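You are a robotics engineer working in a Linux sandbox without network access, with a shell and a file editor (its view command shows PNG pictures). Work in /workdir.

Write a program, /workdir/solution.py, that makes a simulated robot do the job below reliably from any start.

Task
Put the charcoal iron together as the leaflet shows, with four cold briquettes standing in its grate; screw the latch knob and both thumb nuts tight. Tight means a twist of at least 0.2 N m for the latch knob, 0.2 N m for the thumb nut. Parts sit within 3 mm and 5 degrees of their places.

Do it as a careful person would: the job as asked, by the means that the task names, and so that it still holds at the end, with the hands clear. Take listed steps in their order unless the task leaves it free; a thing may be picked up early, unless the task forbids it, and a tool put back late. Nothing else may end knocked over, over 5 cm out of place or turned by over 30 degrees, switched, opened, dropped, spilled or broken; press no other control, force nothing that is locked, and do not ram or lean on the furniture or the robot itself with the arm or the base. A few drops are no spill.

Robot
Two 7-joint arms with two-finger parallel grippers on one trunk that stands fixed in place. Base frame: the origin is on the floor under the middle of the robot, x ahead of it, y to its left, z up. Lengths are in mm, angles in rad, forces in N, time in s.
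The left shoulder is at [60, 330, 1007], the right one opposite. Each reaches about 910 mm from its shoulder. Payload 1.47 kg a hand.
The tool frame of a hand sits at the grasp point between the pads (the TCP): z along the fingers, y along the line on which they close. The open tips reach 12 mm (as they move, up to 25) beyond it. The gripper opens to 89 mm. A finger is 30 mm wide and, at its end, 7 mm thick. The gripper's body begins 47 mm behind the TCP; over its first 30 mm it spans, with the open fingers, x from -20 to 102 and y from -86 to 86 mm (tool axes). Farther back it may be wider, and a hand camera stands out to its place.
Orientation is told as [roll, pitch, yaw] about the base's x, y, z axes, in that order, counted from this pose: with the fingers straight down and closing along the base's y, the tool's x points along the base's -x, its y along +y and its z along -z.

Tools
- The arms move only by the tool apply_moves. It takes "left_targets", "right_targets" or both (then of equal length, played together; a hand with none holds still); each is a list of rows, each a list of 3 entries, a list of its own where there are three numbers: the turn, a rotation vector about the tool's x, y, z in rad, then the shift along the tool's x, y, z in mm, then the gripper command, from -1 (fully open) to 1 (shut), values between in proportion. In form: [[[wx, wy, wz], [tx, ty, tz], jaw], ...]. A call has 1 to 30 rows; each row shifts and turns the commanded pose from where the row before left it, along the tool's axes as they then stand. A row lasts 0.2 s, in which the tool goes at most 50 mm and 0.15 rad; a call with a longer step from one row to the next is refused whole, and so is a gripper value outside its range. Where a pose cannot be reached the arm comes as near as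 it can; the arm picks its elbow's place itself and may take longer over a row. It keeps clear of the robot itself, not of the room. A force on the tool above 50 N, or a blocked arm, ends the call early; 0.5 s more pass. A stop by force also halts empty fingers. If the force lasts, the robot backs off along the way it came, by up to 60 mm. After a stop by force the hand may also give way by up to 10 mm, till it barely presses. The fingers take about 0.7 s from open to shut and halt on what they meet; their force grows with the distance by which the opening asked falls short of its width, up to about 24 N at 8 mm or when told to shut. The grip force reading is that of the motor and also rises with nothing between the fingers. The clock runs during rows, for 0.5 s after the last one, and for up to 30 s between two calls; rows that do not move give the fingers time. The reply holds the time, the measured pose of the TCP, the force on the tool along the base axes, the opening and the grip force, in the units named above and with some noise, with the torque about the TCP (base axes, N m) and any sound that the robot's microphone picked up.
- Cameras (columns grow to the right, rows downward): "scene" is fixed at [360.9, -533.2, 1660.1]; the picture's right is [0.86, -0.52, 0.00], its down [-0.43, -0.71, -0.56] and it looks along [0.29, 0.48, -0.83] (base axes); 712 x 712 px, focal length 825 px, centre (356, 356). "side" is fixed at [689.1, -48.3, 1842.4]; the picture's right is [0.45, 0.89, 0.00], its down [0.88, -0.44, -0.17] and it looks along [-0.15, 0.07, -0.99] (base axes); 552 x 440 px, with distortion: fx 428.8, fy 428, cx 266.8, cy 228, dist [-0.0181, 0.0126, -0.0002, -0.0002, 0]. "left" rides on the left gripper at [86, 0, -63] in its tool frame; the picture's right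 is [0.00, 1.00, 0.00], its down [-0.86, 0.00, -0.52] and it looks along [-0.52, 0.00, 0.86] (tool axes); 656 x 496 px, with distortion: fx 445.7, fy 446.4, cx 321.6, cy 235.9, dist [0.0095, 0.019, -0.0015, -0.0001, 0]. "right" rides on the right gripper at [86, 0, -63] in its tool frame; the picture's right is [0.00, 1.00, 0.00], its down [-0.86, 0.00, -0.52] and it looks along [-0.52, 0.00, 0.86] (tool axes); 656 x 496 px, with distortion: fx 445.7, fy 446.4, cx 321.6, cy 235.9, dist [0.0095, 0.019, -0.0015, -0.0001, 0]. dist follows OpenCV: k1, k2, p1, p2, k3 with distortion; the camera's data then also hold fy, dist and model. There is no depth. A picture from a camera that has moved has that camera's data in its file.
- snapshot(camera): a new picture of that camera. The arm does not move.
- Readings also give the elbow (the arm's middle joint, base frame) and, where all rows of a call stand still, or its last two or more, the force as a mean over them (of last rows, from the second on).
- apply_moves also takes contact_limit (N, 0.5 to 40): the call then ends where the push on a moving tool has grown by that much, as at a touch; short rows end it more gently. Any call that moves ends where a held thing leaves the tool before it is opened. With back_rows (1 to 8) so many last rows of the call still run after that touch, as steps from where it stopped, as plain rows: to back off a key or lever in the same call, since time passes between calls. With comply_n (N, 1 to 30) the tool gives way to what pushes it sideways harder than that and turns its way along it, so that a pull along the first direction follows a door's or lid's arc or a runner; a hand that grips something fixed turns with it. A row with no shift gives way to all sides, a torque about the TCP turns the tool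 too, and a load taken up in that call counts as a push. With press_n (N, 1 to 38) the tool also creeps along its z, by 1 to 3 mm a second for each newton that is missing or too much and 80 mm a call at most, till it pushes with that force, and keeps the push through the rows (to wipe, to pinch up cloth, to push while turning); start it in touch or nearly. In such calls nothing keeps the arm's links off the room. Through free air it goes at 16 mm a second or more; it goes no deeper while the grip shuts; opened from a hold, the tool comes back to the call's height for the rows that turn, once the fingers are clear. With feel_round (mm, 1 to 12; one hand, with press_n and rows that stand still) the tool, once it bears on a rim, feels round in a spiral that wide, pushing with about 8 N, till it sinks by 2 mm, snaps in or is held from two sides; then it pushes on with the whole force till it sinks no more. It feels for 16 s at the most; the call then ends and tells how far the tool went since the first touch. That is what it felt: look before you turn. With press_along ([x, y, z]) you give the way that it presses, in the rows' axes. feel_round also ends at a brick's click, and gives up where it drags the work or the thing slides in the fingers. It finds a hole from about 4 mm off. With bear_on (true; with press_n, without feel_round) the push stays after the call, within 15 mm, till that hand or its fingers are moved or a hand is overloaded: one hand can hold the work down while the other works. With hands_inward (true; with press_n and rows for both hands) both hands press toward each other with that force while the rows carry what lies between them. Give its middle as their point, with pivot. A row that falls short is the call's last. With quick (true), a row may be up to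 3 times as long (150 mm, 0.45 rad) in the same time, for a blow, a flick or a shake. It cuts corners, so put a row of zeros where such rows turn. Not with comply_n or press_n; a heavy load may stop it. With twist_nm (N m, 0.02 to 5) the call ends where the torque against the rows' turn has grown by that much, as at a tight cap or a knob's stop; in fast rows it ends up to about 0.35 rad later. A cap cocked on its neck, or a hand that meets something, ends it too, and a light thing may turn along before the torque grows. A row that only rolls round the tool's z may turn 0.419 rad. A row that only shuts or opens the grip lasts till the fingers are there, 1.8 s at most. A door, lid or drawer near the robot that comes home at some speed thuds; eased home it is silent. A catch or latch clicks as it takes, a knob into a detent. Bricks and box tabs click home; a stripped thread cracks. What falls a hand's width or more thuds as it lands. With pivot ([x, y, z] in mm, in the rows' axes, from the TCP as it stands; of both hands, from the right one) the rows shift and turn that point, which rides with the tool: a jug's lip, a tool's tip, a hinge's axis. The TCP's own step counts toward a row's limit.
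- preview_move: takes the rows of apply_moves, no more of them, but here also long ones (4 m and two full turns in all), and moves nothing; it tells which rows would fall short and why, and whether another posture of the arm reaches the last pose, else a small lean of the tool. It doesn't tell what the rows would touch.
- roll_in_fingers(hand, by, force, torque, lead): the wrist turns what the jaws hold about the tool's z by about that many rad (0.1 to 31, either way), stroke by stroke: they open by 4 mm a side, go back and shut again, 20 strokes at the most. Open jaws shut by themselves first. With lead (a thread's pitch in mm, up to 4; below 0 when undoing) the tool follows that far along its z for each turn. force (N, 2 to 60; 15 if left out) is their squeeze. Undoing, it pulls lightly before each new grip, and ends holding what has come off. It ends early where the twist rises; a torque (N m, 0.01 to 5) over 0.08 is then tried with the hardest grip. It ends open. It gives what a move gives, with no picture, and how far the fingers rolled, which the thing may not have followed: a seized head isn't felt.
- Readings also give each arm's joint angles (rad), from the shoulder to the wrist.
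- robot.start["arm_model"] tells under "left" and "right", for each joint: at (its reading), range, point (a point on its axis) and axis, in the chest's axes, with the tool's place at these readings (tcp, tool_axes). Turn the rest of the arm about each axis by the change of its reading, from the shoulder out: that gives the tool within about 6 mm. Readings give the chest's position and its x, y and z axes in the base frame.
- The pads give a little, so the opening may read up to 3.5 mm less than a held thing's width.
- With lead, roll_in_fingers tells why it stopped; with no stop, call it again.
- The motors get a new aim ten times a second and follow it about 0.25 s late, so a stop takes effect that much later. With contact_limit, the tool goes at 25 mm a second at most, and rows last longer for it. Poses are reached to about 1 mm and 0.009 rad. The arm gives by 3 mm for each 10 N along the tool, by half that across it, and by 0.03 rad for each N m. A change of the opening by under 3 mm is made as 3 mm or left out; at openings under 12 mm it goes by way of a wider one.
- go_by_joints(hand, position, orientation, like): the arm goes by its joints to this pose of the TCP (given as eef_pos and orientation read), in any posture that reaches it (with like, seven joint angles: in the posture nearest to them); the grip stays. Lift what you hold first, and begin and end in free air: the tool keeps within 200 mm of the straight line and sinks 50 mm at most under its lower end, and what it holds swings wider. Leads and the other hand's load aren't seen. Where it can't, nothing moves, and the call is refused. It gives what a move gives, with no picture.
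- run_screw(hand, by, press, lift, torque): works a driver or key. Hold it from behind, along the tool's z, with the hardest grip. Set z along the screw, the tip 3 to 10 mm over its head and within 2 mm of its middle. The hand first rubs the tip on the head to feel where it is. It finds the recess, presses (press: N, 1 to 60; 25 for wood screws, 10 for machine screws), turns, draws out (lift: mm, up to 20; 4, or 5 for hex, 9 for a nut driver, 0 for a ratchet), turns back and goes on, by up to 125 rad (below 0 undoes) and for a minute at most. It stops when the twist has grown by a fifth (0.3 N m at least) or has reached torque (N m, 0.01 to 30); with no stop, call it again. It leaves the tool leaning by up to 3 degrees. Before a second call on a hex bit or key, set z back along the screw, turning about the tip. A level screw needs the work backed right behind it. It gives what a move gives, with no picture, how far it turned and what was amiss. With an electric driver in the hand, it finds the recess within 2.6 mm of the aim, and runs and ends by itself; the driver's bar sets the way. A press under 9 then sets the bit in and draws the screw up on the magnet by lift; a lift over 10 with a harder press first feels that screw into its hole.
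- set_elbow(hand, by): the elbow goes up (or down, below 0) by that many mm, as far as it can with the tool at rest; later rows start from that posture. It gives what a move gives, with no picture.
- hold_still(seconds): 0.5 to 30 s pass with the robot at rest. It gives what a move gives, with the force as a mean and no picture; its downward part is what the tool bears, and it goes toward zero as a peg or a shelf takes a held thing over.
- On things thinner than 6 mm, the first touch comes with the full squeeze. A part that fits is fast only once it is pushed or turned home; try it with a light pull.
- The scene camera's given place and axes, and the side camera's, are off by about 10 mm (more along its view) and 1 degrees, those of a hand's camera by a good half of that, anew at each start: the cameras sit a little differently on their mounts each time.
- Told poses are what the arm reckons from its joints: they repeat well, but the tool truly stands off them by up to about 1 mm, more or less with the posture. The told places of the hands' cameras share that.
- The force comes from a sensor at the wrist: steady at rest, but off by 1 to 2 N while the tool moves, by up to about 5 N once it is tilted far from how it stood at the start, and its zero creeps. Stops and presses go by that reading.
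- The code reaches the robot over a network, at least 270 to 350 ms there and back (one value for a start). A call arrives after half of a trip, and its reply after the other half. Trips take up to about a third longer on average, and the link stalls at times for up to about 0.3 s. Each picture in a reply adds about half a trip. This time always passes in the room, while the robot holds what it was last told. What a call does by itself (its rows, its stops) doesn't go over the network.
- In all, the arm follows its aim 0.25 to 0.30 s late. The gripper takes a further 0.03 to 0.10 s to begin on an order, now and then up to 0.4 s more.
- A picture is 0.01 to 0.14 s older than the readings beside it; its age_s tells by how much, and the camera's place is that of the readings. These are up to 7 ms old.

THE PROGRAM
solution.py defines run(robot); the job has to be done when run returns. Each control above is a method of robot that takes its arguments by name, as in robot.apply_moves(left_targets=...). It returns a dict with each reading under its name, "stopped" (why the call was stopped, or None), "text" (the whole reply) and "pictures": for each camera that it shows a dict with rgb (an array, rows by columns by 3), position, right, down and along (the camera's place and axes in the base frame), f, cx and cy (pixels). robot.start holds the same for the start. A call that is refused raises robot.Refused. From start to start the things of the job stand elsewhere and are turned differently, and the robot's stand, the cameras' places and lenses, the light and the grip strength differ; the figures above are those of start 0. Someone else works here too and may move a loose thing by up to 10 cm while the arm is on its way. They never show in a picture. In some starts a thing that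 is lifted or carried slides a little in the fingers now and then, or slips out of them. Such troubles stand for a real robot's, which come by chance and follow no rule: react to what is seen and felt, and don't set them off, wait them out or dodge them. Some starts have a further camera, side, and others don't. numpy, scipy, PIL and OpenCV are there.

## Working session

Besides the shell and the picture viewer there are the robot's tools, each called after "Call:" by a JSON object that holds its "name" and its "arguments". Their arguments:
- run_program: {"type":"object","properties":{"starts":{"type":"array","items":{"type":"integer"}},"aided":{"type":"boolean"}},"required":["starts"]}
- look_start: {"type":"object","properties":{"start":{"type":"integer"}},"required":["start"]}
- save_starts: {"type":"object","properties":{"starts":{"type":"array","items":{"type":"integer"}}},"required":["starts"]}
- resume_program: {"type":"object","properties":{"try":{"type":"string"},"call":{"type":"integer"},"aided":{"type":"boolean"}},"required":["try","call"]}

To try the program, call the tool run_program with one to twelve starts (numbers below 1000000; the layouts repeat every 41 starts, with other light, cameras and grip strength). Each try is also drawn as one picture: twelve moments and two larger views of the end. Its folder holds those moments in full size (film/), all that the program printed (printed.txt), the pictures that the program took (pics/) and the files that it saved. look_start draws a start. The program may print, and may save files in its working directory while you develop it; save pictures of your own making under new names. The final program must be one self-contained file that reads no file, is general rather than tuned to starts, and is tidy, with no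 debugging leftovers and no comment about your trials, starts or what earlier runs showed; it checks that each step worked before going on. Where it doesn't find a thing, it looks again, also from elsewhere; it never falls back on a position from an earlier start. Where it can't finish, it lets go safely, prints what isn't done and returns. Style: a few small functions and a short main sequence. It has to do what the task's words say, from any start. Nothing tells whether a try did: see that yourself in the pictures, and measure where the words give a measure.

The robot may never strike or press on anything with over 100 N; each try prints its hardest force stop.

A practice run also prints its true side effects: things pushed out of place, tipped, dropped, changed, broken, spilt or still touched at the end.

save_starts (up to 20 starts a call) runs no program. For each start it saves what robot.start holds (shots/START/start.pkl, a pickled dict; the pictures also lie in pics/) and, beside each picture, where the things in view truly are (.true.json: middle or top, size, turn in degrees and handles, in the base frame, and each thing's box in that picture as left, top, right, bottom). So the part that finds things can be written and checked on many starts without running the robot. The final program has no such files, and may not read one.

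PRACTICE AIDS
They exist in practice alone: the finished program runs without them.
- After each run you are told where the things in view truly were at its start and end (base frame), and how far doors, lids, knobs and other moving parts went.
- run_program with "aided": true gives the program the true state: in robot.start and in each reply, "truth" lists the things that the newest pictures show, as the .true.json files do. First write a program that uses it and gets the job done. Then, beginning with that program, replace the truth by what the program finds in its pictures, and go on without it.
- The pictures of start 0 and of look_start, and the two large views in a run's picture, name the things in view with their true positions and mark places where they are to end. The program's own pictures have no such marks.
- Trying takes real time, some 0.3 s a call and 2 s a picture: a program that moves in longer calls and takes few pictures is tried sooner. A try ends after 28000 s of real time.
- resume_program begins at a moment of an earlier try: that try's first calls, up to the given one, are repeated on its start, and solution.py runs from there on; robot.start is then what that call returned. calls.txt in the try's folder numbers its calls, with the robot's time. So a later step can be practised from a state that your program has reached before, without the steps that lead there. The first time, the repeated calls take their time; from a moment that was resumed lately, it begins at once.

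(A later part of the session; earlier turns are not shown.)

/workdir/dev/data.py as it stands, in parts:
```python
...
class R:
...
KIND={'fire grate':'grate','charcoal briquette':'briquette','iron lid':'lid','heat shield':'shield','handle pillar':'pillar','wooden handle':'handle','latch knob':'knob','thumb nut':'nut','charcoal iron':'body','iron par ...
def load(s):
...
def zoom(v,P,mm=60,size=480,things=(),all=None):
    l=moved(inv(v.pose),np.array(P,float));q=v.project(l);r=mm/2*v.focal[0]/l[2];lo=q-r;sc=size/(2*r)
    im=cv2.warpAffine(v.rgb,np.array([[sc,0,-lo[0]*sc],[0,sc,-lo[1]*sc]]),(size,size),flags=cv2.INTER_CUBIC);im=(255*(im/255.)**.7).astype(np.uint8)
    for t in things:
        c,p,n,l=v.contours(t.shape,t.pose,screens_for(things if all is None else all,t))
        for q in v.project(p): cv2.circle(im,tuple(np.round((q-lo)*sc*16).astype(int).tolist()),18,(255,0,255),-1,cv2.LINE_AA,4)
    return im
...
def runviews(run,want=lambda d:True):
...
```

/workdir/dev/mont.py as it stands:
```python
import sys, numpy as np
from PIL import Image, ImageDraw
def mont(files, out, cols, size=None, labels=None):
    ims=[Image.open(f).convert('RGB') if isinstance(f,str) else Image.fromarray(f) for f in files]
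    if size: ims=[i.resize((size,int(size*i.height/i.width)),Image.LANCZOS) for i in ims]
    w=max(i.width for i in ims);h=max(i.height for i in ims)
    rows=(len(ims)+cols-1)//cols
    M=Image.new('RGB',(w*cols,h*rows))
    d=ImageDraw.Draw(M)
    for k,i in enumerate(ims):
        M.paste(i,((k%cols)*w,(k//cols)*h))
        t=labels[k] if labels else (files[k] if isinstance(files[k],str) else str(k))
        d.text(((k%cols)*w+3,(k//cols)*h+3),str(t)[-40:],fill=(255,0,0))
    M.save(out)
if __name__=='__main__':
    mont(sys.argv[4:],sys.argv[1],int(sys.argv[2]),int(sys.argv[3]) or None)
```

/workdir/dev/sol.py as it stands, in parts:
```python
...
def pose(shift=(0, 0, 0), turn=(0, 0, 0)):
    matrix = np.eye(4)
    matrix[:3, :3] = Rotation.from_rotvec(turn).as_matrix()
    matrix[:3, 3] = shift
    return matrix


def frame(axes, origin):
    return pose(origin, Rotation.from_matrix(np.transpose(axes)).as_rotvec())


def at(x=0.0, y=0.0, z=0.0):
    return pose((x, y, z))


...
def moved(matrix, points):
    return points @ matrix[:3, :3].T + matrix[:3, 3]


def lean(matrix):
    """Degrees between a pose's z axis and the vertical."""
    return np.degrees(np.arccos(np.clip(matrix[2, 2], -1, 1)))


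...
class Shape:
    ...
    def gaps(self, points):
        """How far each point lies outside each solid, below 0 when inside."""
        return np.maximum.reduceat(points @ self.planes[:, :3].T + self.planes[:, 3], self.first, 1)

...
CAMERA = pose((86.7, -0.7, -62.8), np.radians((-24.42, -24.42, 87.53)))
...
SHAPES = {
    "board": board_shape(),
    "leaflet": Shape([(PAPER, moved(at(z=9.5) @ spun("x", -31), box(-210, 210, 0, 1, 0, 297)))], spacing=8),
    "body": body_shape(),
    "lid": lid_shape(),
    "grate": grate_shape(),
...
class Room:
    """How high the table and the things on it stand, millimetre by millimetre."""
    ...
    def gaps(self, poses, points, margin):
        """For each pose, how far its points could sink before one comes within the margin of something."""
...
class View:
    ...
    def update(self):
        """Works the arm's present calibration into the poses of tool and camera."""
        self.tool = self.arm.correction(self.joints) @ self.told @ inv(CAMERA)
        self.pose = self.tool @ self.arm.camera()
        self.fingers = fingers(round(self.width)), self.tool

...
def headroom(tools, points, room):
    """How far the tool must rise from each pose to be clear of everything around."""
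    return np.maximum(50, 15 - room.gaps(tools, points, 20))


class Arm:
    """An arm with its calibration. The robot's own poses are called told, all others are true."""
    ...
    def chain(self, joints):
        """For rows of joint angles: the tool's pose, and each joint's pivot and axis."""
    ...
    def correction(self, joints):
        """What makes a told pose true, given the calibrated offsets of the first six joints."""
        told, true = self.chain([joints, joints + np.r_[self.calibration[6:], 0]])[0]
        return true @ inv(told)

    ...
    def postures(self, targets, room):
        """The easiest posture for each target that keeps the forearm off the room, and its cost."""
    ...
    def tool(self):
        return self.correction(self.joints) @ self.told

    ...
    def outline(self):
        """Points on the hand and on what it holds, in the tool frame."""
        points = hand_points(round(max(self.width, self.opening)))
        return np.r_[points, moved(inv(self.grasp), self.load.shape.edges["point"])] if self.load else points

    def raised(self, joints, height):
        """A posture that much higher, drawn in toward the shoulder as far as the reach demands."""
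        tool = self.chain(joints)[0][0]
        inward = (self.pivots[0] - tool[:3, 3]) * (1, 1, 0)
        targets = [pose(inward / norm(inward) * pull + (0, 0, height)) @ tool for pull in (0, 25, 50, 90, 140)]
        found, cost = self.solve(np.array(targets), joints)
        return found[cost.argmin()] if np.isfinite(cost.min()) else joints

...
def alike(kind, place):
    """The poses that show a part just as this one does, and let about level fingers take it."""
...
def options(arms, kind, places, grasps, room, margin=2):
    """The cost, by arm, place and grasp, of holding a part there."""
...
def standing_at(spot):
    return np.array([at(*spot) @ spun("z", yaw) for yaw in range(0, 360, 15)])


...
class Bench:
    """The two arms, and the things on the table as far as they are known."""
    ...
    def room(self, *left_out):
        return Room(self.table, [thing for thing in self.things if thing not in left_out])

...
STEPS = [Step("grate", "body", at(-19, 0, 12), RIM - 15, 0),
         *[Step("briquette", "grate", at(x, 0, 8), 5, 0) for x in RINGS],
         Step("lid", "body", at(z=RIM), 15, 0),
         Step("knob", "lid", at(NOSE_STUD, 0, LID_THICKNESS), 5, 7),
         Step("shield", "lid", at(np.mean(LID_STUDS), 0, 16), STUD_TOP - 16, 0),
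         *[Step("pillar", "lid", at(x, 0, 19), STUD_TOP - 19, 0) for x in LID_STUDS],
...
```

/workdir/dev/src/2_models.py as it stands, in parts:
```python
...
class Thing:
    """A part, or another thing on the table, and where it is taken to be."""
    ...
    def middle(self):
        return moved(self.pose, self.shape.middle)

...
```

View /workdir/runs/020_start5/film.png

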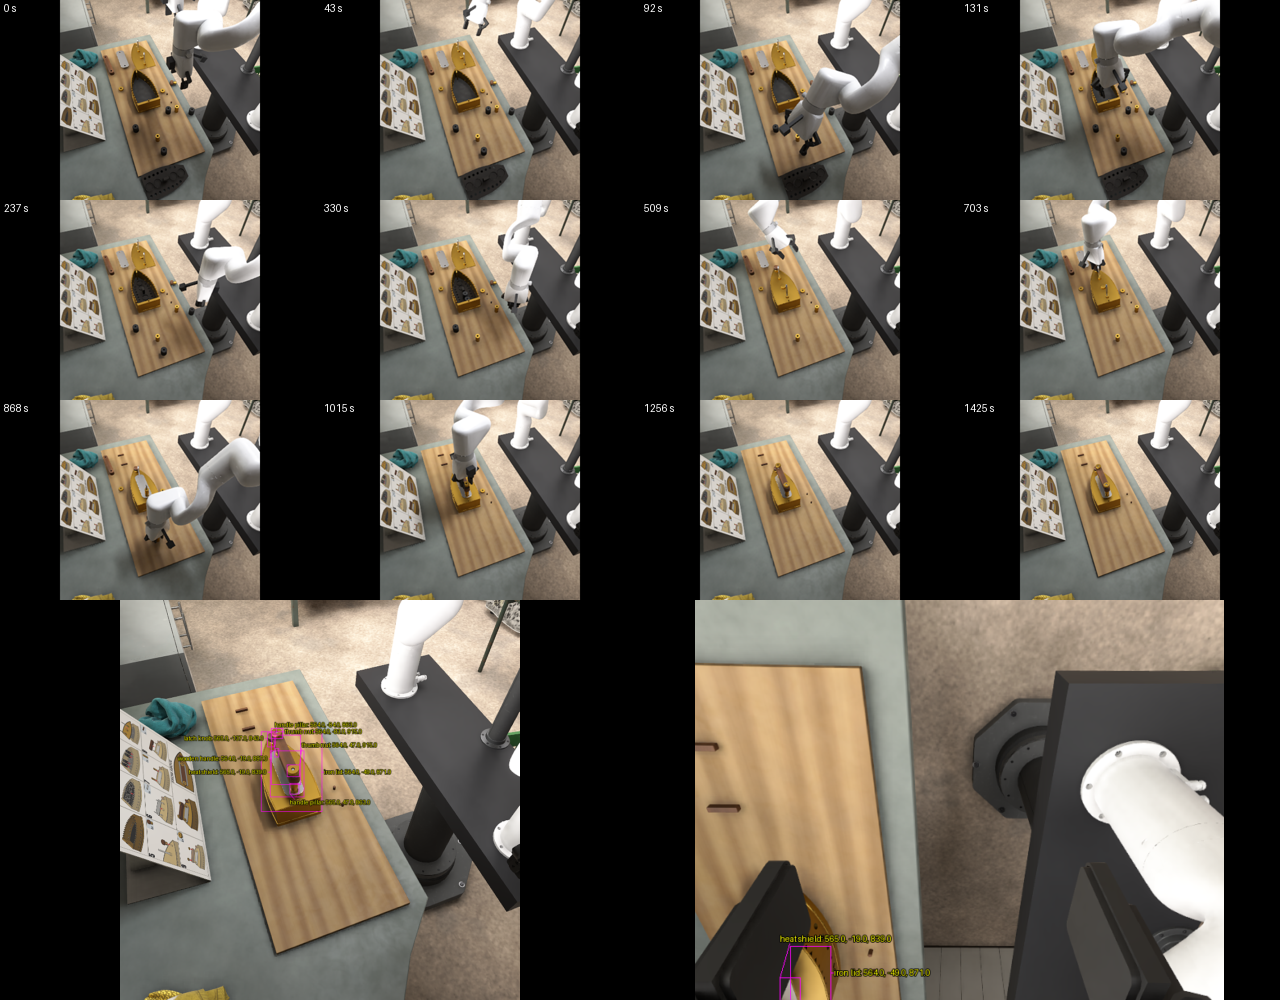

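```bash
cd /workdir; cp dev/sol.py dev/sol_020.py; grep -e SETBACK -e ELSEWHERE -e 'sits False' -e 'lower False' runs/020_start{5,0,13}/log.txt | sed -E 's/ +/ /g; s/runs.020_//; s/.log.txt//'; grep -m1 -B22 -A3 SETBACK runs/020_start7/log.txt | sed -E 's/ +/ /g' | cut -c1-190
```

```text
start0:[207 347s] ? ELSEWHERE briquette [835.0, 246.0, 754.0] 90 -70.0 75
start0:[221 371s] ! SETBACK pick the briquette has moved
start0:[241 406s] ! SETBACK pick the briquette has moved
start0:[261 440s] ! SETBACK pick the briquette has moved
start0:[274 464s] ! SETBACK carry the left arm has no free way
start0:[274 464s] ! SETBACK insert the left arm has no free way
start0:[572 1071s] < sits False
start13:[222 398s] ! SETBACK carry the left arm has no free way
start13:[222 398s] ! SETBACK insert the left arm has no free way
start13:[324 575s] ? ELSEWHERE knob [399.0, -261.0, 765.0] 77 -84.0 162
start13:[328 582s] < sits False
start13:[555 1075s] < sits False
[203 362s] > pick briquette left cost15.3 at[651.1 -67.3 760.6] lean63 grasp[24.2 0. 30.5] tilt75
[204 366s] . apply l 2 p [472.3 -17.5 930.9] w 39.6 F [ 0. -0.2 0.3] Tz 0.01 
[205 368s] . go_by l 0 p [650.8 -65.9 837.1] w 39.2 F [0.3 0.3 0.5] Tz -0.01 
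[207 370s] . snap left 46
[207 370s] = refit briquette q0.69 moved [-0.4 0.1 -0.1] est[650.7 -67.1 760.5] lean63.5 err[-0.3 -0.1 0.5] tilt62
[208 371s] . apply l 1 p [650.2 -65.8 827.1] w 39.2 F [0.3 0. 0.2] Tz 0.0 
[209 374s] . apply l 9 {'contact_limit': 6} p [650.2 -65.7 785.8] w 39.2 F [0. 0. 0.4] Tz 0.0 
[210 376s] . apply l 2 p [650.4 -66.1 787.3] w 27.3 F [ 0. -0.1 2.2] Tz 0.0 
[211 378s] . apply l 5 p [650.3 -66.4 841.4] w 27.3 F [ 0. -0.1 0.1] Tz 0.0 
[211 378s] > check_load 
[213 379s] . snap left 47
[213 379s] < check_load slid[ 0.9 -0.1 -0.6 -0. -0.9 -0.1] q0.65 est[650.7 -67.6 814. ] lean62.6 err[-0.3 0.4 0. ] tilt63
[213 379s] > set_down 
[213 379s] > carry 
[214 381s] . go_by l 0 p [ 630.1 -51.9 1001.1] w 27.3 F [ 0.4 -0.5 0.2] Tz 0.0 
[215 381s] . REFUSED go_by_joints it found no way there; nothing moved
[216 384s] . go_by l 0 p [444.8 -67.5 942.7] w 27.3 F [ 0.1 0.1 -0.1] Tz 0.0 
[217 384s] . REFUSED go_by_joints it found no way there; nothing moved
[218 386s] . go_by l 0 p [374.3 -52.6 956.1] w 27.3 F [-0.1 0. 0.2] Tz -0.02 
[219 386s] . REFUSED go_by_joints it found no way there; nothing moved
[220 387s] . go_by l 0 p [342.9 -45.7 972.4] w 27.3 F [ 0.1 -0.2 -0.2] Tz 0.02 
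[221 387s] . REFUSED go_by_joints it found no way there; nothing moved
[221 387s] ! SETBACK carry the left arm was refused a move: it found no way there; nothing moved
[221 387s] ! SETBACK set_down the left arm was refused a move: it found no way there; nothing moved
[221 387s] > recover 
[222 390s] . apply l 5 p [ 343.2 -45.8 1021.4] w 27.3 F [ 0. 0.1 -0.2] Tz -0.02 
```

```bash
cd /workdir; dev/lg 020_start13 300 330; echo; dev/lg 020_start0 552 573;  dev/lg 020_start13 553 556 | head -4; echo; dev/lg 020_start0 205 274 | grep -e '= ' -e '> pick' -e '<'
```

```text
[301 536s] . l 2 p [ 300. 480.3 1090.4] w 39.2 F [ 0.2 -0.1 0. ] Tz 0.01 
[305 543s] = refit knob q0.56 moved [ 3. -0.9 -0. ] est[638.9 -8.5 765.7] lean90.0 err[-0.1 -0.5 -0.3] tilt90
[306 545s] . l 1 p [642.3 12.4 820.6] w 39.2 F [ 0.5 0.3 -0.1] Tz -0.05 
[307 548s] . l 9 cl6 p [642. 12.3 780.1] w 39.2 F [ 0.2 0.2 -0.3] Tz -0.01 
[308 549s] . l 2 p [641.9 12.4 780.1] w 26.6 F [ 0.2 0.3 -0.3] Tz -0.01 
[309 551s] . l 5 p [642.2 12.1 830.1] w 26.6 F [ 0.1 0.1 -0.6] Tz -0.01 
[309 551s] > check_load 
[311 552s] < check_load slid[-0.4 -0.4 -0.1 -0.1 0.9 0. ] q0.62 est[638.9 -8.4 815.2] lean89.2 err[-0.1 -0.4 -0.8] tilt90
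[311 552s] > insert 
[311 552s] > carry 
[314 560s] > check_load 
[316 562s] < check_load slid[ 7.9 0. -6.1 0.1 -4.8 -0.1] q0.46 est[ 521.8 -184.6 898.1] lean5.0 err[ 7.8 4.4 -3.9] tilt1
[316 562s] = refit lid q0.40 moved [-0.5 -0.9 -0.1] est[ 514.3 -100.3 871. ] lean0.1 err[-1.7 -1.3 0. ] tilt0 dyaw-0.0
[316 562s] > lower 
[317 564s] . l 3 p [ 493.6 -201.2 884.8] w 26.6 F [ 0.4 0. -0.2] Tz 0.03 
[318 566s] . l 5 cl4 p [ 493.3 -201.8 874.4] w 26.6 F [ 0.5 -0.3 0.6] Tz 0.05 STOP row 5 the force on the tool changed
[318 566s] < lower True off[-0.3 0. 1.4]
[318 566s] > release 
[319 568s] . l 2 p [ 493.3 -201.8 874.4] w 36.0 F [0.4 0. 0.1] Tz 0.04 {'heard': 'thud'} 
[320 570s] . l 5 p [ 493.2 -201.7 924.4] w 36.0 F [ 0.4 -0.1 0.2] Tz 0.04 
[320 570s] > sits 
[321 572s] . l 2 p [ 493.2 -201.9 924.4] w 88.9 F [ 0.3 -0.1 0.2] Tz 0.04 
[324 575s] ? ELSEWHERE knob [399.0, -261.0, 765.0] 77 -84.0 162
[328 582s] = refit lid q0.38 moved [ 0.4 -0.2 -0.3] est[515.2 -99.6 870.8] lean0.2 err[-0.8 -0.6 -0.2] tilt0 dyaw0.1
[328 582s] = refit knob q0.11 moved [-0.8 0.5 0.6] est[ 514.5 -187.9 850.9] lean1.0 err[115.5 73.1 85.9] tilt77
[328 582s] < sits False
[328 582s] > search 

[552 1040s] . r 2 p [739.2 -42.5 783.1] w 28.0 F [0.8 0.2 0.4] Tz 0.06 
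[553 1042s] . r 5 p [739.2 -42. 833.2] w 28.0 F [ 0.5 0. -0.6] Tz 0.05 
[553 1042s] > check_load 
[555 1043s] < check_load slid[ 0.9 0.3 -0.3 -0.1 0.3 0.4] q0.57 est[738.8 -31.2 812.5] lean0.5 err[-0.2 0.8 -0.5] tilt0 dyaw-0.3
[555 1043s] > insert 
[555 1043s] > carry 
[558 1048s] > check_load 
[560 1049s] < check_load slid[ 0.1 0. -0.4 0.2 -0.1 -0.1] q0.57 est[615.9 32.2 945.6] lean0.2 err[-0.1 1.2 -1.4] tilt0 dyaw0.0
[560 1049s] = refit lid q0.60 moved [ 0.2 -0.4 -0.2] est[616.1 0.9 870. ] lean0.1 err[ 0.1 -0.1 -1. ] tilt0 dyaw0.1
[560 1049s] > lower 
[561 1051s] . r 1 p [614.5 19.8 958.4] w 28.0 F [ 0.6 0.4 -0.2] Tz 0.06 
[562 1053s] . r 6 cl4 p [614.6 20.3 943.3] w 28.0 F [ 0.4 0.1 -0.5] Tz 0.04 
[563 1057s] . r 17 {'press_n': 6, 'comply_n': 2} p [615.2 20.8 917.7] w 28.0 F [-0.1 0.3 4.4] Tz 0.07 
[563 1057s] < lower True off[ 0.2 1.1 -0.2]
[563 1057s] > release 
[564 1059s] . r 2 p [615.1 20.7 917.7] w 36.0 F [0.4 0.2 0. ] Tz 0.05 
[565 1061s] . r 5 p [615.1 20. 963.6] w 36.0 F [0.5 0.2 0. ] Tz 0.05 
[565 1061s] > sits 
[566 1063s] . r 2 p [614.9 20.1 963.2] w 88.8 F [0.5 0.1 0.1] Tz 0.05 
[572 1071s] = refit lid q0.54 moved [ 0.6 -1.5 2.5] est[616.5 -0.2 872.8] lean0.2 err[ 0.5 -1.2 1.8] tilt0 dyaw0.0
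[572 1071s] = refit handle q0.78 moved [-0.1 1.3 -3.1] est[616.3 31.9 895.7] lean1.2 err[ 0.3 0.9 -1.3] tilt0 dyaw0.1
[572 1071s] < sits False
[572 1071s] > search 
[555 1075s] = refit lid q0.49 moved [ 1.8 -0.4 3.2] est[516.6 -99.8 874.3] lean0.2 err[ 0.6 -0.8 3.3] tilt0 dyaw0.2
[555 1075s] = refit handle q0.72 moved [-0.6 -0.4 -3. ] est[515.8 -69.4 897.2] lean1.4 err[-0.2 -0.4 0.2] tilt0 dyaw-0.1
[555 1075s] < sits False
[555 1075s] > search 

[207 347s] = refit briquette q0.12 moved [ -6.8 -15.1 0. ] est[794.1 164.6 753. ] lean90.0 err[-40.9 -81.4 -1. ] tilt90
[221 371s] = candidates briquette [(0.64, '[835.9 246.8 753. ]', 90)]
[222 375s] > pick briquette left cost6.0 at[835.9 246.8 753. ] lean90 grasp[-15.1 0. 36.1] tilt-30
[228 384s] = refit briquette q0.28 moved [-0.5 -0.4 0. ] est[835.5 246.4 753.1] lean90.0 err[ 0.5 0.4 -0.9] tilt90
[241 406s] = candidates briquette [(0.71, '[835.5 246.7 753. ]', 90)]
[242 410s] > pick briquette left cost6.0 at[835.5 246.7 753. ] lean90 grasp[-15.1 0. 36.1] tilt-30
[248 419s] = refit briquette q0.31 moved [-0. -0.2 0. ] est[835.4 246.5 753. ] lean90.0 err[ 0.4 0.5 -1. ] tilt90
[261 440s] = candidates briquette [(0.71, '[835.5 246.6 753. ]', 90)]
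[262 445s] > pick briquette left cost6.0 at[835.5 246.6 753. ] lean90 grasp[-15.1 0. 36.1] tilt-30
[268 455s] = refit briquette q0.33 moved [ 0. -0.4 0. ] est[835.5 246.1 753. ] lean90.0 err[ 0.5 0.1 -1. ] tilt90
[274 464s] < check_load slid[-0.3 -0.2 -0.3 0.1 -0.3 -0.1] q0.65 est[835.9 246. 803.5] lean90.5 err[-0.1 0. -0.5] tilt90
```

```bash
cd /workdir/dev; cat > h3.py <<'E'
from data import *
from mont import mont
ims=[];lab=[]
def show(run,n,kind,mm,held=False):
    v=next(runviews(run,lambda d:d['n']==n))
    if held: t=Thing(kind,v.tool@inv(v.d['load'][1]))
    else: t=min([t for t in v.things if t.kind==kind],key=lambda t:norm(t.middle()-v.tool[:3,3]))
    ims.append(zoom(v,t.middle(),mm,450,[t],v.things));lab.append(f'{run} {n}')
    return v,t
v,t=show('020_start13',311,'knob',70,True)
v,t=show('020_start13',316,'knob',70,True)
ims.append(cv2.resize(v.rgb,(595,450))[:,70:520]);lab.append('')
v,t=show('020_start0',228,'briquette',80)
v,t=show('020_start0',572,'lid',300)
v,t=show('020_start13',555,'lid',300)
mont(ims,'/tmp/a.png',3,450,lab)
E
python3 h3.py
```

```text
(no output)
```

View /tmp/a.png

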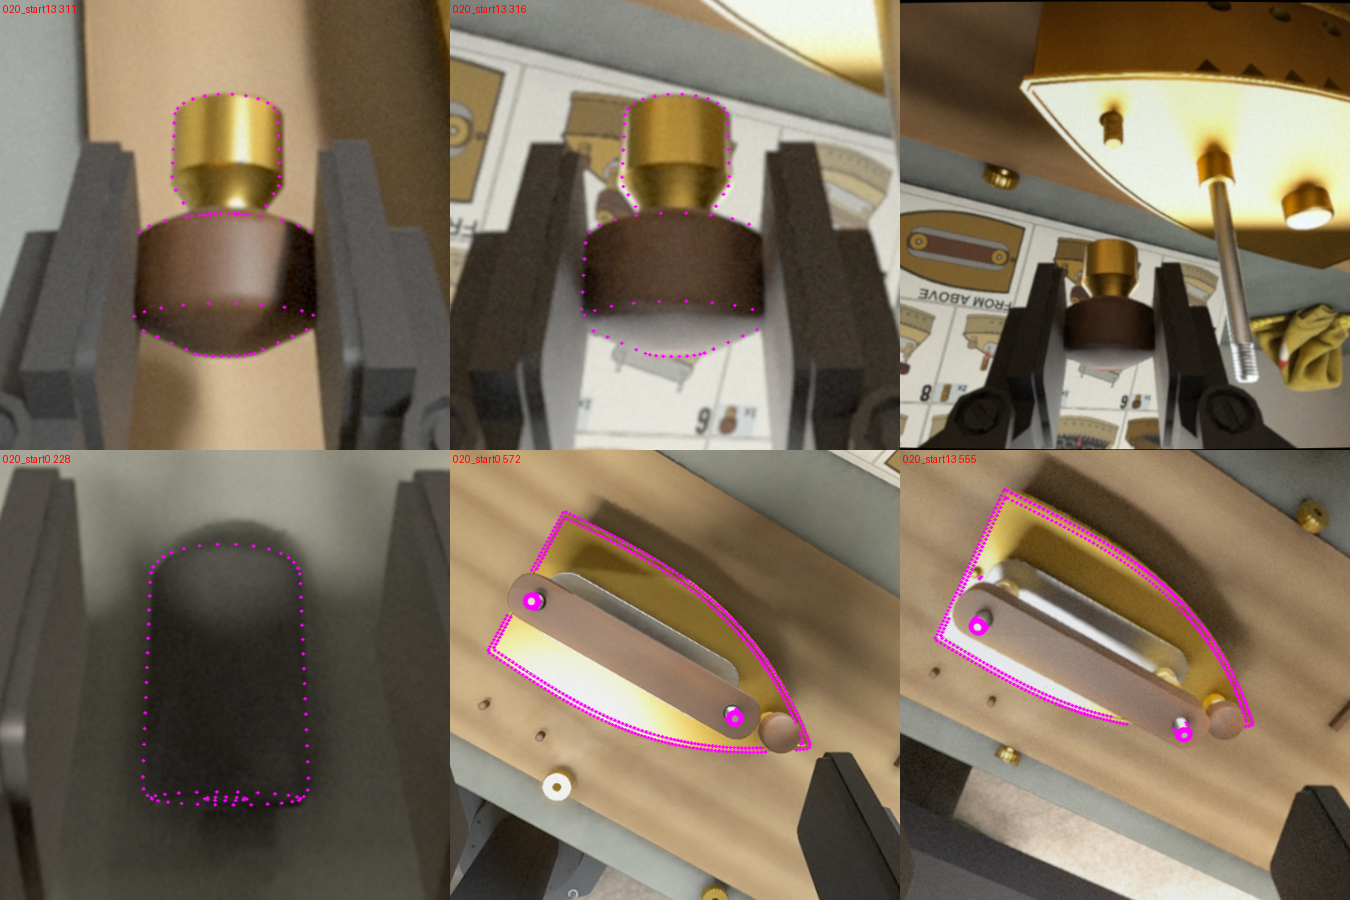

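```bash
cd /workdir/dev; cat > h4.py <<'E'
"true slides of held things"
from data import *
n=0
for run in sys.argv[1:]:
  D=pickle.load(open(f'/workdir/runs/{run}/views.pkl','rb'));r=R();r.start=D['start'];prev=None
  for d in D['views']:
    a=Arm(r,d['name']);a.calibration=d['cal'];p=d['pic']
    tool=a.correction(d['joints'])@frame([p['right'],p['down'],p['along']],p['position'])@inv(CAMERA)
    if not d['load']: prev=None;continue
    kind,g=d['load'];pl=tool@inv(g);m=moved(pl,SHAPES[kind].middle);c=[t for t in d['truth'] if KIND.get(t['name'])==kind]
    if not c: continue
    t=min(c,key=lambda t:norm(t['centre']-m));loc=moved(inv(tool),np.array(t['centre'],float))
    ref=prev if prev is not None else moved(inv(g),SHAPES[kind].middle);n+=1
    dl=min(abs(t['tilt']-lean(pl)),abs(180-t['tilt']-lean(pl)))
    if norm(loc-ref)>2.6 or dl>3.5: print(run,d['n'],kind,'first' if prev is None else 'later','tool',loc-ref,'world',tool[:3,:3]@(loc-ref),'tilt',t['tilt'],round(lean(pl)),'down',-tool[2,:3])
    prev=loc
print(n)
E
python3 h4.py 019_start{2,5} 020_start{0,5,7,13} | sed -E 's/ +/ /g'; cd ..; grep -h '< check_load' runs/020_start*/log.txt | sed -E 's/ +/ /g' | awk -F'slid\\[' '{split($2,a,"]"); split(a[1],b," "); if (b[1]^2+b[3]^2>4 || b[5]^2>6) print}' | cut -c1-160;  grep -h '< lower' runs/020_start*/log.txt | sed -E 's/.*lower //; s/ +/ /g; s/True off//' | tr '\n' ' '; grep -c feel_round runs/020_start*/log.txt; grep -h 'greatest_twist 0' runs/020*/log.txt | awk '{print $NF}' | cut -c1-4 | tr '\n' ' '; grep -ho "'heard': '[^']*'" runs/020*/log.txt | sort | uniq -c; grep STEP runs/020_start5/log.txt | awk '{print $2,$6}' | tr '\n' ' '
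```

```text
019_start2 104 grate later tool [0.2 0.07 6.93] world [ 0.07 0.15 -6.93] tilt 1 0 down [0.01 0. 1. ]
020_start13 359 knob later tool [ 0.55 -0.61 0.3 ] world [0.37 0.73 0.29] tilt 4 0 down [-0.83 0.01 0.56]
020_start13 748 nut first tool [ 0.01 -0.42 0.66] world [ 0. 0.41 -0.66] tilt 48 52 down [ 0.01 -0.01 1. ]
020_start13 754 nut later tool [0.19 0.72 0.5 ] world [-0.08 0.88 -0.16] tilt 4 0 down [-0.79 0.01 0.61]
131
[374 633s] < check_load slid[ 1.2 -0.1 -3.3 -0. 3.6 0.1] q0.46 est[621.5 -86.1 900.4] lean3.6 err[3.5 2.9 0.4] tilt0
[316 562s] < check_load slid[ 7.9 0. -6.1 0.1 -4.8 -0.1] q0.46 est[ 521.8 -184.6 898.1] lean5.0 err[ 7.8 4.4 -3.9] tilt1
[353 627s] < check_load slid[ 3.9 0.2 -2. 0. -4. 0.2] q0.71 est[ 400.1 -259.2 813.2] lean72.7 err[ 2.1 0.8 -1.8] tilt77
[359 637s] < check_load slid[-2.4 0.1 2. 0. 0.8 0.1] q0.70 est[ 514.9 -188. 904. ] lean0.7 err[-0.1 -0. -0. ] tilt4
[505 983s] < check_load slid[-2.9 -0.3 3.1 -0. 1.4 -0. ] q0.53 est[ 322.9 -204.4 815.4] lean1.3 err[-2.1 0.6 2.4] tilt0
[542 1052s] < check_load slid[ 0.1 -0.3 -2.5 0. -1.2 0.3] q0.65 est[514. -69.6 944.6] lean1.3 err[-0. -0.6 -2.4] tilt0 dyaw0.7
[417 816s] < check_load slid[-1.8 0. 1.6 -0.1 1.1 0. ] q0.71 est[436.6 135. 826. ] lean0.9 err[-1.4 1. 2. ] tilt0
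[ 0.4 -0.2 -0. ] [ 0.3 -0.4 -1. ] [ 0.3 -0.2 -0.7] [ 0.5 -0.2 -0.7] [ 0.2 -0.2 -0.1] [-0.3 -0.3 -0.1] [2.6 2.8 1.5] [-0.9 -1.1 1.1] [-0.3 0.2 0.4] [-0.3 -0.3 2. ] [ 0.2 1.1 -0.2] [ 0.6 -0.4 -0.8] [-1.6 -0.2 -0.5] [-1.2 0.5 0.8] [0.5 0.3 0.4] [-0.1 0.2 -0.7] [-2.4 -1.9 0. ] [ 0.1 -0.1 -0.3] [0.5 0. 0.2] [-0.1 1. -0.4] [-0.3 0. 1.4] [-0.7 0.6 0.2] [0.5 0. 1.5] [-0.6 -1. 0.4] [ 0.5 -0.7 1.4] [ 0.1 0.5 -2.3] [ 0.2 1. -0.9] [ 0.9 -0.5 1.1] [-0.6 -1. 1.5] [0.5 0.6 0.2] [ 0.2 -0.1 -0.5] [ 0.5 -0.1 0. ] [0.5 0.5 0.2] [ 0.3 -0.2 -0.3] [-0.3 -0. 0.5] [ 0.3 0.3 -0.5] [ 0.6 0.8 -0.1] [0.4 0.6 0.8] [ 0.5 0.5 -0.3] [ 0. 1. -0.3] [-0.6 2.2 -0.9] [ 0.4 -0.2 0.7] [ 0.3 -0.2 -0. ] [ 0.2 -0.2 -0.1] [ 0.6 -0.5 0.2] [ 0.7 -0.5 0.2] runs/020_start0/log.txt:5
runs/020_start13/log.txt:5
runs/020_start5/log.txt:1
runs/020_start7/log.txt:0
0.32 0.27 0.33 0.33 0.04 0.04 0.04 0.03 0.33 0.17 0.35 0.01 0.31 0.31 0.31       1 'heard': 'thud'
137s] grate 216s] briquette 265s] briquette 309s] briquette 358s] briquette 406s] lid 467s] knob 741s] shield 795s] pillar 852s] pillar 916s] handle 973s] nut 1199s] nut 
```

```bash
cd /workdir; for s in 0 5 13; do echo start $s; awk '/> greatest_twist/{printf "%s prev[%s] :", $1, p2; on=1; next} /< greatest_twist/{print " => " substr($NF,1,4); on=0; next} on{for(i=1;i<=NF;i++) if($i=="Tz") printf " %s",$(i+1)} /twist_nm/{p2=$0; sub(/.* w /,"w ",p2); gsub(/ +/," ",p2); p2=substr(p2,1,75)} /STEP (6|11|12)/{print $4,$5,$6}' runs/020_start$s/log.txt; done; grep -c twist_nm runs/020_start{0,5,13}/log.txt
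cat > dev/p1.py <<'E'
from data import *
import sol
def restore(run,k):
    s=pickle.load(open(f'/workdir/runs/{run}/state{k}.pkl','rb'));r=R();r.start={**s['start'],**s['reply']};b=Bench(r)
    b.things=[Thing(x,y) for x,y,_ in s['things']];b.table=s['table'];b.active=b.arms[s['active']]
    for t,x in zip(b.things,s['things']): t.loose=x[2]
    for a,x in zip(b.arms,s['arms']): a.__dict__.update(x)
    return b
if __name__=='__main__':
  for run,n in(('020_start7',213),('020_start0',274),('020_start13',222)):
    v=next(runviews(run,lambda d:d['n']==n));a=v.arm;room=Room(740,v.things);kind,g=v.d['load'];a.load=Thing(kind,np.eye(4));a.grasp=g;a.opening=0
    if n==213: targets=standing_at(np.array([325,-20,752.]))
    else: targets=alike(kind,[t for t in v.things if t.kind=='grate'][0].pose@STEPS[4].seat)
    c=options([a],kind,targets,g[None],room,0).ravel();tool=targets[c.argmin()]@g;tool=at(z=headroom(tool,a.outline(),room)[0])@tool
    q=a.postures(tool[None],room)[0][0];print(run,'from',a.joints,'to',q,'tcp',tool[:3,3],'z',tool[:3,2],'wrist',a.chain(q)[1][0,[3,4,5]].ravel())
    for h in(0,40,90,160,240):
        way=[a.joints,*[a.raised(e,h) for e in(a.joints,q) if h],q]
        tools=a.chain(np.concatenate([np.linspace(x,y,25) for x,y in zip(way,way[1:])]))[0];gaps=room.gaps(tools,a.outline(),20)
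        print('   ',h,gaps[0],gaps[-1],gaps.min(),gaps.argmin(),tools[gaps.argmin(),:3,3],[a.chain(w)[0][0,2,3].round() for w in way])
E
cd dev; python3 p1.py
```

```text
start 0
STEP 6 knob
[435 prev[w 27.2 F [-0.8 -0.6 0.6] Tz -0.21 STOP stopped in row 13 (right hand): the ] : 0.28 0.3 0.32 0.34 0.38 0.42 => 0.32
STEP 11 nut
[674 prev[w 27.2 F [0.2 0.1 0.1] Tz -0.06 STOP stopped in row 18 (left hand): the tor] : 0.2 0.19 0.15 0.16 0.09 0.17 0.22 0.21 0.24 0.26 0.29 0.23 0.27 0.34 => 0.27
STEP 12 nut
[759 prev[w 27.5 F [-0.3 0.3 0.9] Tz -0.08 STOP stopped in row 18 (right hand): the t] : 0.06 0.03 0.12 0.19 0.21 0.21 0.22 0.25 0.27 0.29 0.33 => 0.33
start 5
STEP 6 knob
[315 prev[w 27.7 F [ 3.1 1.4 -9.4] Tz 0.01 ] : 0.01 0.01 0.01 0.01 0.01 0.02 0.01 0.01 0.0 0.01 0.01 0.01 0.01 0.01 => 0.01
[355 prev[w 27.2 F [ 0.8 0.4 -0.1] Tz -0.18 STOP stopped in row 11 (right hand): the ] : 0.15 0.19 0.17 0.11 0.04 0.09 0.14 0.16 0.17 0.24 => 0.31
STEP 11 nut
[559 prev[w 27.2 F [0.6 0.3 0.7] Tz -0.11 STOP stopped in row 17 (left hand): the tor] : 0.01 0.05 0.11 0.14 0.18 0.18 0.21 0.19 0.24 0.23 0.23 0.3 0.27 0.32 => 0.31
STEP 12 nut
[646 prev[w 27.2 F [0.3 0.7 0.5] Tz -0.15 STOP stopped in row 18 (left hand): the tor] : 0.15 0.11 0.1 0.02 0.03 0.11 0.17 0.23 0.24 0.26 0.29 0.27 0.3 0.34 => 0.31
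start 13
STEP 6 knob
[422 prev[w 27.4 F [ 0.6 0.4 -0.7] Tz -0.13 STOP stopped in row 11 (right hand): the ] : 0.24 => 0.33
STEP 11 nut
[644 prev[w 27.7 F [ 7.6 3.2 -9.3] Tz 0.02 ] : 0.02 0.02 0.01 0.02 0.02 0.02 0.02 0.02 0.02 0.02 0.02 0.02 0.02 0.01 => 0.04
[660 prev[w 27.4 F [-3. -3. 10.8] Tz 0.02 ] : 0.02 0.03 0.02 0.02 0.02 0.01 0.01 0.02 0.03 0.02 0.01 0.02 0.02 0.02 => 0.04
[676 prev[w 27.7 F [ -1.1 0. -11.8] Tz -0.01 ] : 0.02 0.01 0.01 0.01 0.01 0.01 0.01 0.02 0.01 0.01 0.02 0.02 0.01 0.02 => 0.04
[692 prev[w 27.7 F [-3.5 -2.4 7. ] Tz 0.02 ] : 0.02 0.02 0.01 0.01 0.01 0.0 0.02 0.01 0.02 0.02 0.01 0.01 0.01 0.01 => 0.03
[714 prev[w 27.4 F [ 0.6 1.8 -0.5] Tz -0.17 STOP stopped in row 18 (right hand): the ] : 0.1 0.05 0.08 0.12 0.16 0.18 0.22 0.18 0.26 0.2 0.24 0.29 0.3 0.34 => 0.33
STEP 12 nut
[800 prev[w 27.7 F [-2. -0.9 0.1] Tz -0.09 STOP stopped in row 18 (left hand): the to] : 0.13 0.17 0.21 0.19 0.21 0.21 0.17 0.16 0.13 0.14 0.05 0.08 0.16 0.23 => 0.17
[816 prev[w 27.4 F [-0.2 -0.7 0.4] Tz -0.24 STOP stopped in row 3 (left hand): the to] : 0.29 0.34 => 0.35
runs/020_start0/log.txt:46
runs/020_start5/log.txt:46
runs/020_start13/log.txt:47
020_start7 from [ 0.67  0.86 -0.08  1.18 -0.08  0.94  0.69] to [ 1.58  0.91 -0.29  1.5  -0.59  1.8   2.53] tcp [312.91 -40.93 832.48] z [ 0.48  0.84 -0.26] wrist [  71.38   68.03 1147.71  163.65 -211.56  956.29  163.65 -211.56  956.29]
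    0 13.359009 44.697144 -104.18274 11 [456.85 -80.41 777.46] [np.float64(841.0), np.float64(832.0)]
    40 13.359009 44.697144 -63.929626 36 [459.05 -80.94 818.07] [np.float64(841.0), np.float64(881.0), np.float64(872.0), np.float64(832.0)]
    90 13.359009 44.697144 -12.263367 36 [461.94 -81.69 869.78] [np.float64(841.0), np.float64(931.0), np.float64(922.0), np.float64(832.0)]
    160 13.359009 44.697144 13.359009 0 [650.58 -65.88 841.23] [np.float64(841.0), np.float64(1001.0), np.float64(992.0), np.float64(832.0)]
    240 13.359009 44.697144 13.359009 0 [650.58 -65.88 841.23] [np.float64(841.0), np.float64(1081.0), np.float64(1072.0), np.float64(832.0)]
020_start0 from [ 0.85  1.23 -0.94  1.59  0.04 -0.15  1.05] to [0.25 0.63 0.27 1.6  0.46 0.74 1.71] tcp [614.41 -34.16 862.35] z [ 0.   -0.5  -0.87] wrist [ 263.98  263.82 1213.23  538.85   98.02 1070.99  538.85   98.02 1070.99]
    0 49.28131 15.0 -120.467896 16 [697.31 104.85 743.13] [np.float64(818.0), np.float64(862.0)]
    40 49.28131 15.0 -75.517334 40 [710.02 112.08 775.38] [np.float64(818.0), np.float64(858.0), np.float64(902.0), np.float64(862.0)]
    90 49.28131 15.0 -13.653381 42 [698.91  73.02 849.27] [np.float64(818.0), np.float64(908.0), np.float64(952.0), np.float64(862.0)]
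    160 49.28131 15.0 11.386047 71 [616.98 -35.72 882.15] [np.float64(818.0), np.float64(978.0), np.float64(1022.0), np.float64(862.0)]
    240 49.28131 15.0 1.4104004 73 [616.69 -35.7  872.18] [np.float64(818.0), np.float64(1058.0), np.float64(1102.0), np.float64(862.0)]
020_start13 from [ 0.92  0.86 -0.57  2.1   0.3  -0.63  0.38] to [0.47 0.53 0.28 1.78 0.5  0.56 1.88] tcp [ 513.88 -133.26  865.35] z [-0.   -0.5  -0.87] wrist [ 224.02  229.54 1234.14  441.69    9.87 1067.83  441.69    9.87 1067.83]
    0 35.954285 15.0 -74.13861 17 [590.68 -48.51 791.74] [np.float64(820.0), np.float64(865.0)]
    40 35.954285 15.0 -49.165466 36 [576.19  28.35 815.43] [np.float64(820.0), np.float64(860.0), np.float64(905.0), np.float64(865.0)]
    90 35.954285 15.0 8.8203125 70 [ 514.71 -134.18  880.33] [np.float64(820.0), np.float64(910.0), np.float64(955.0), np.float64(865.0)]
    160 35.954285 15.0 4.5631104 72 [ 515.4  -134.84  878.44] [np.float64(820.0), np.float64(980.0), np.float64(1025.0), np.float64(865.0)]
    240 35.954285 15.0 0.73602295 73 [ 515.72 -135.29  875.04] [np.float64(820.0), np.float64(1060.0), np.float64(1105.0), np.float64(865.0)]
```

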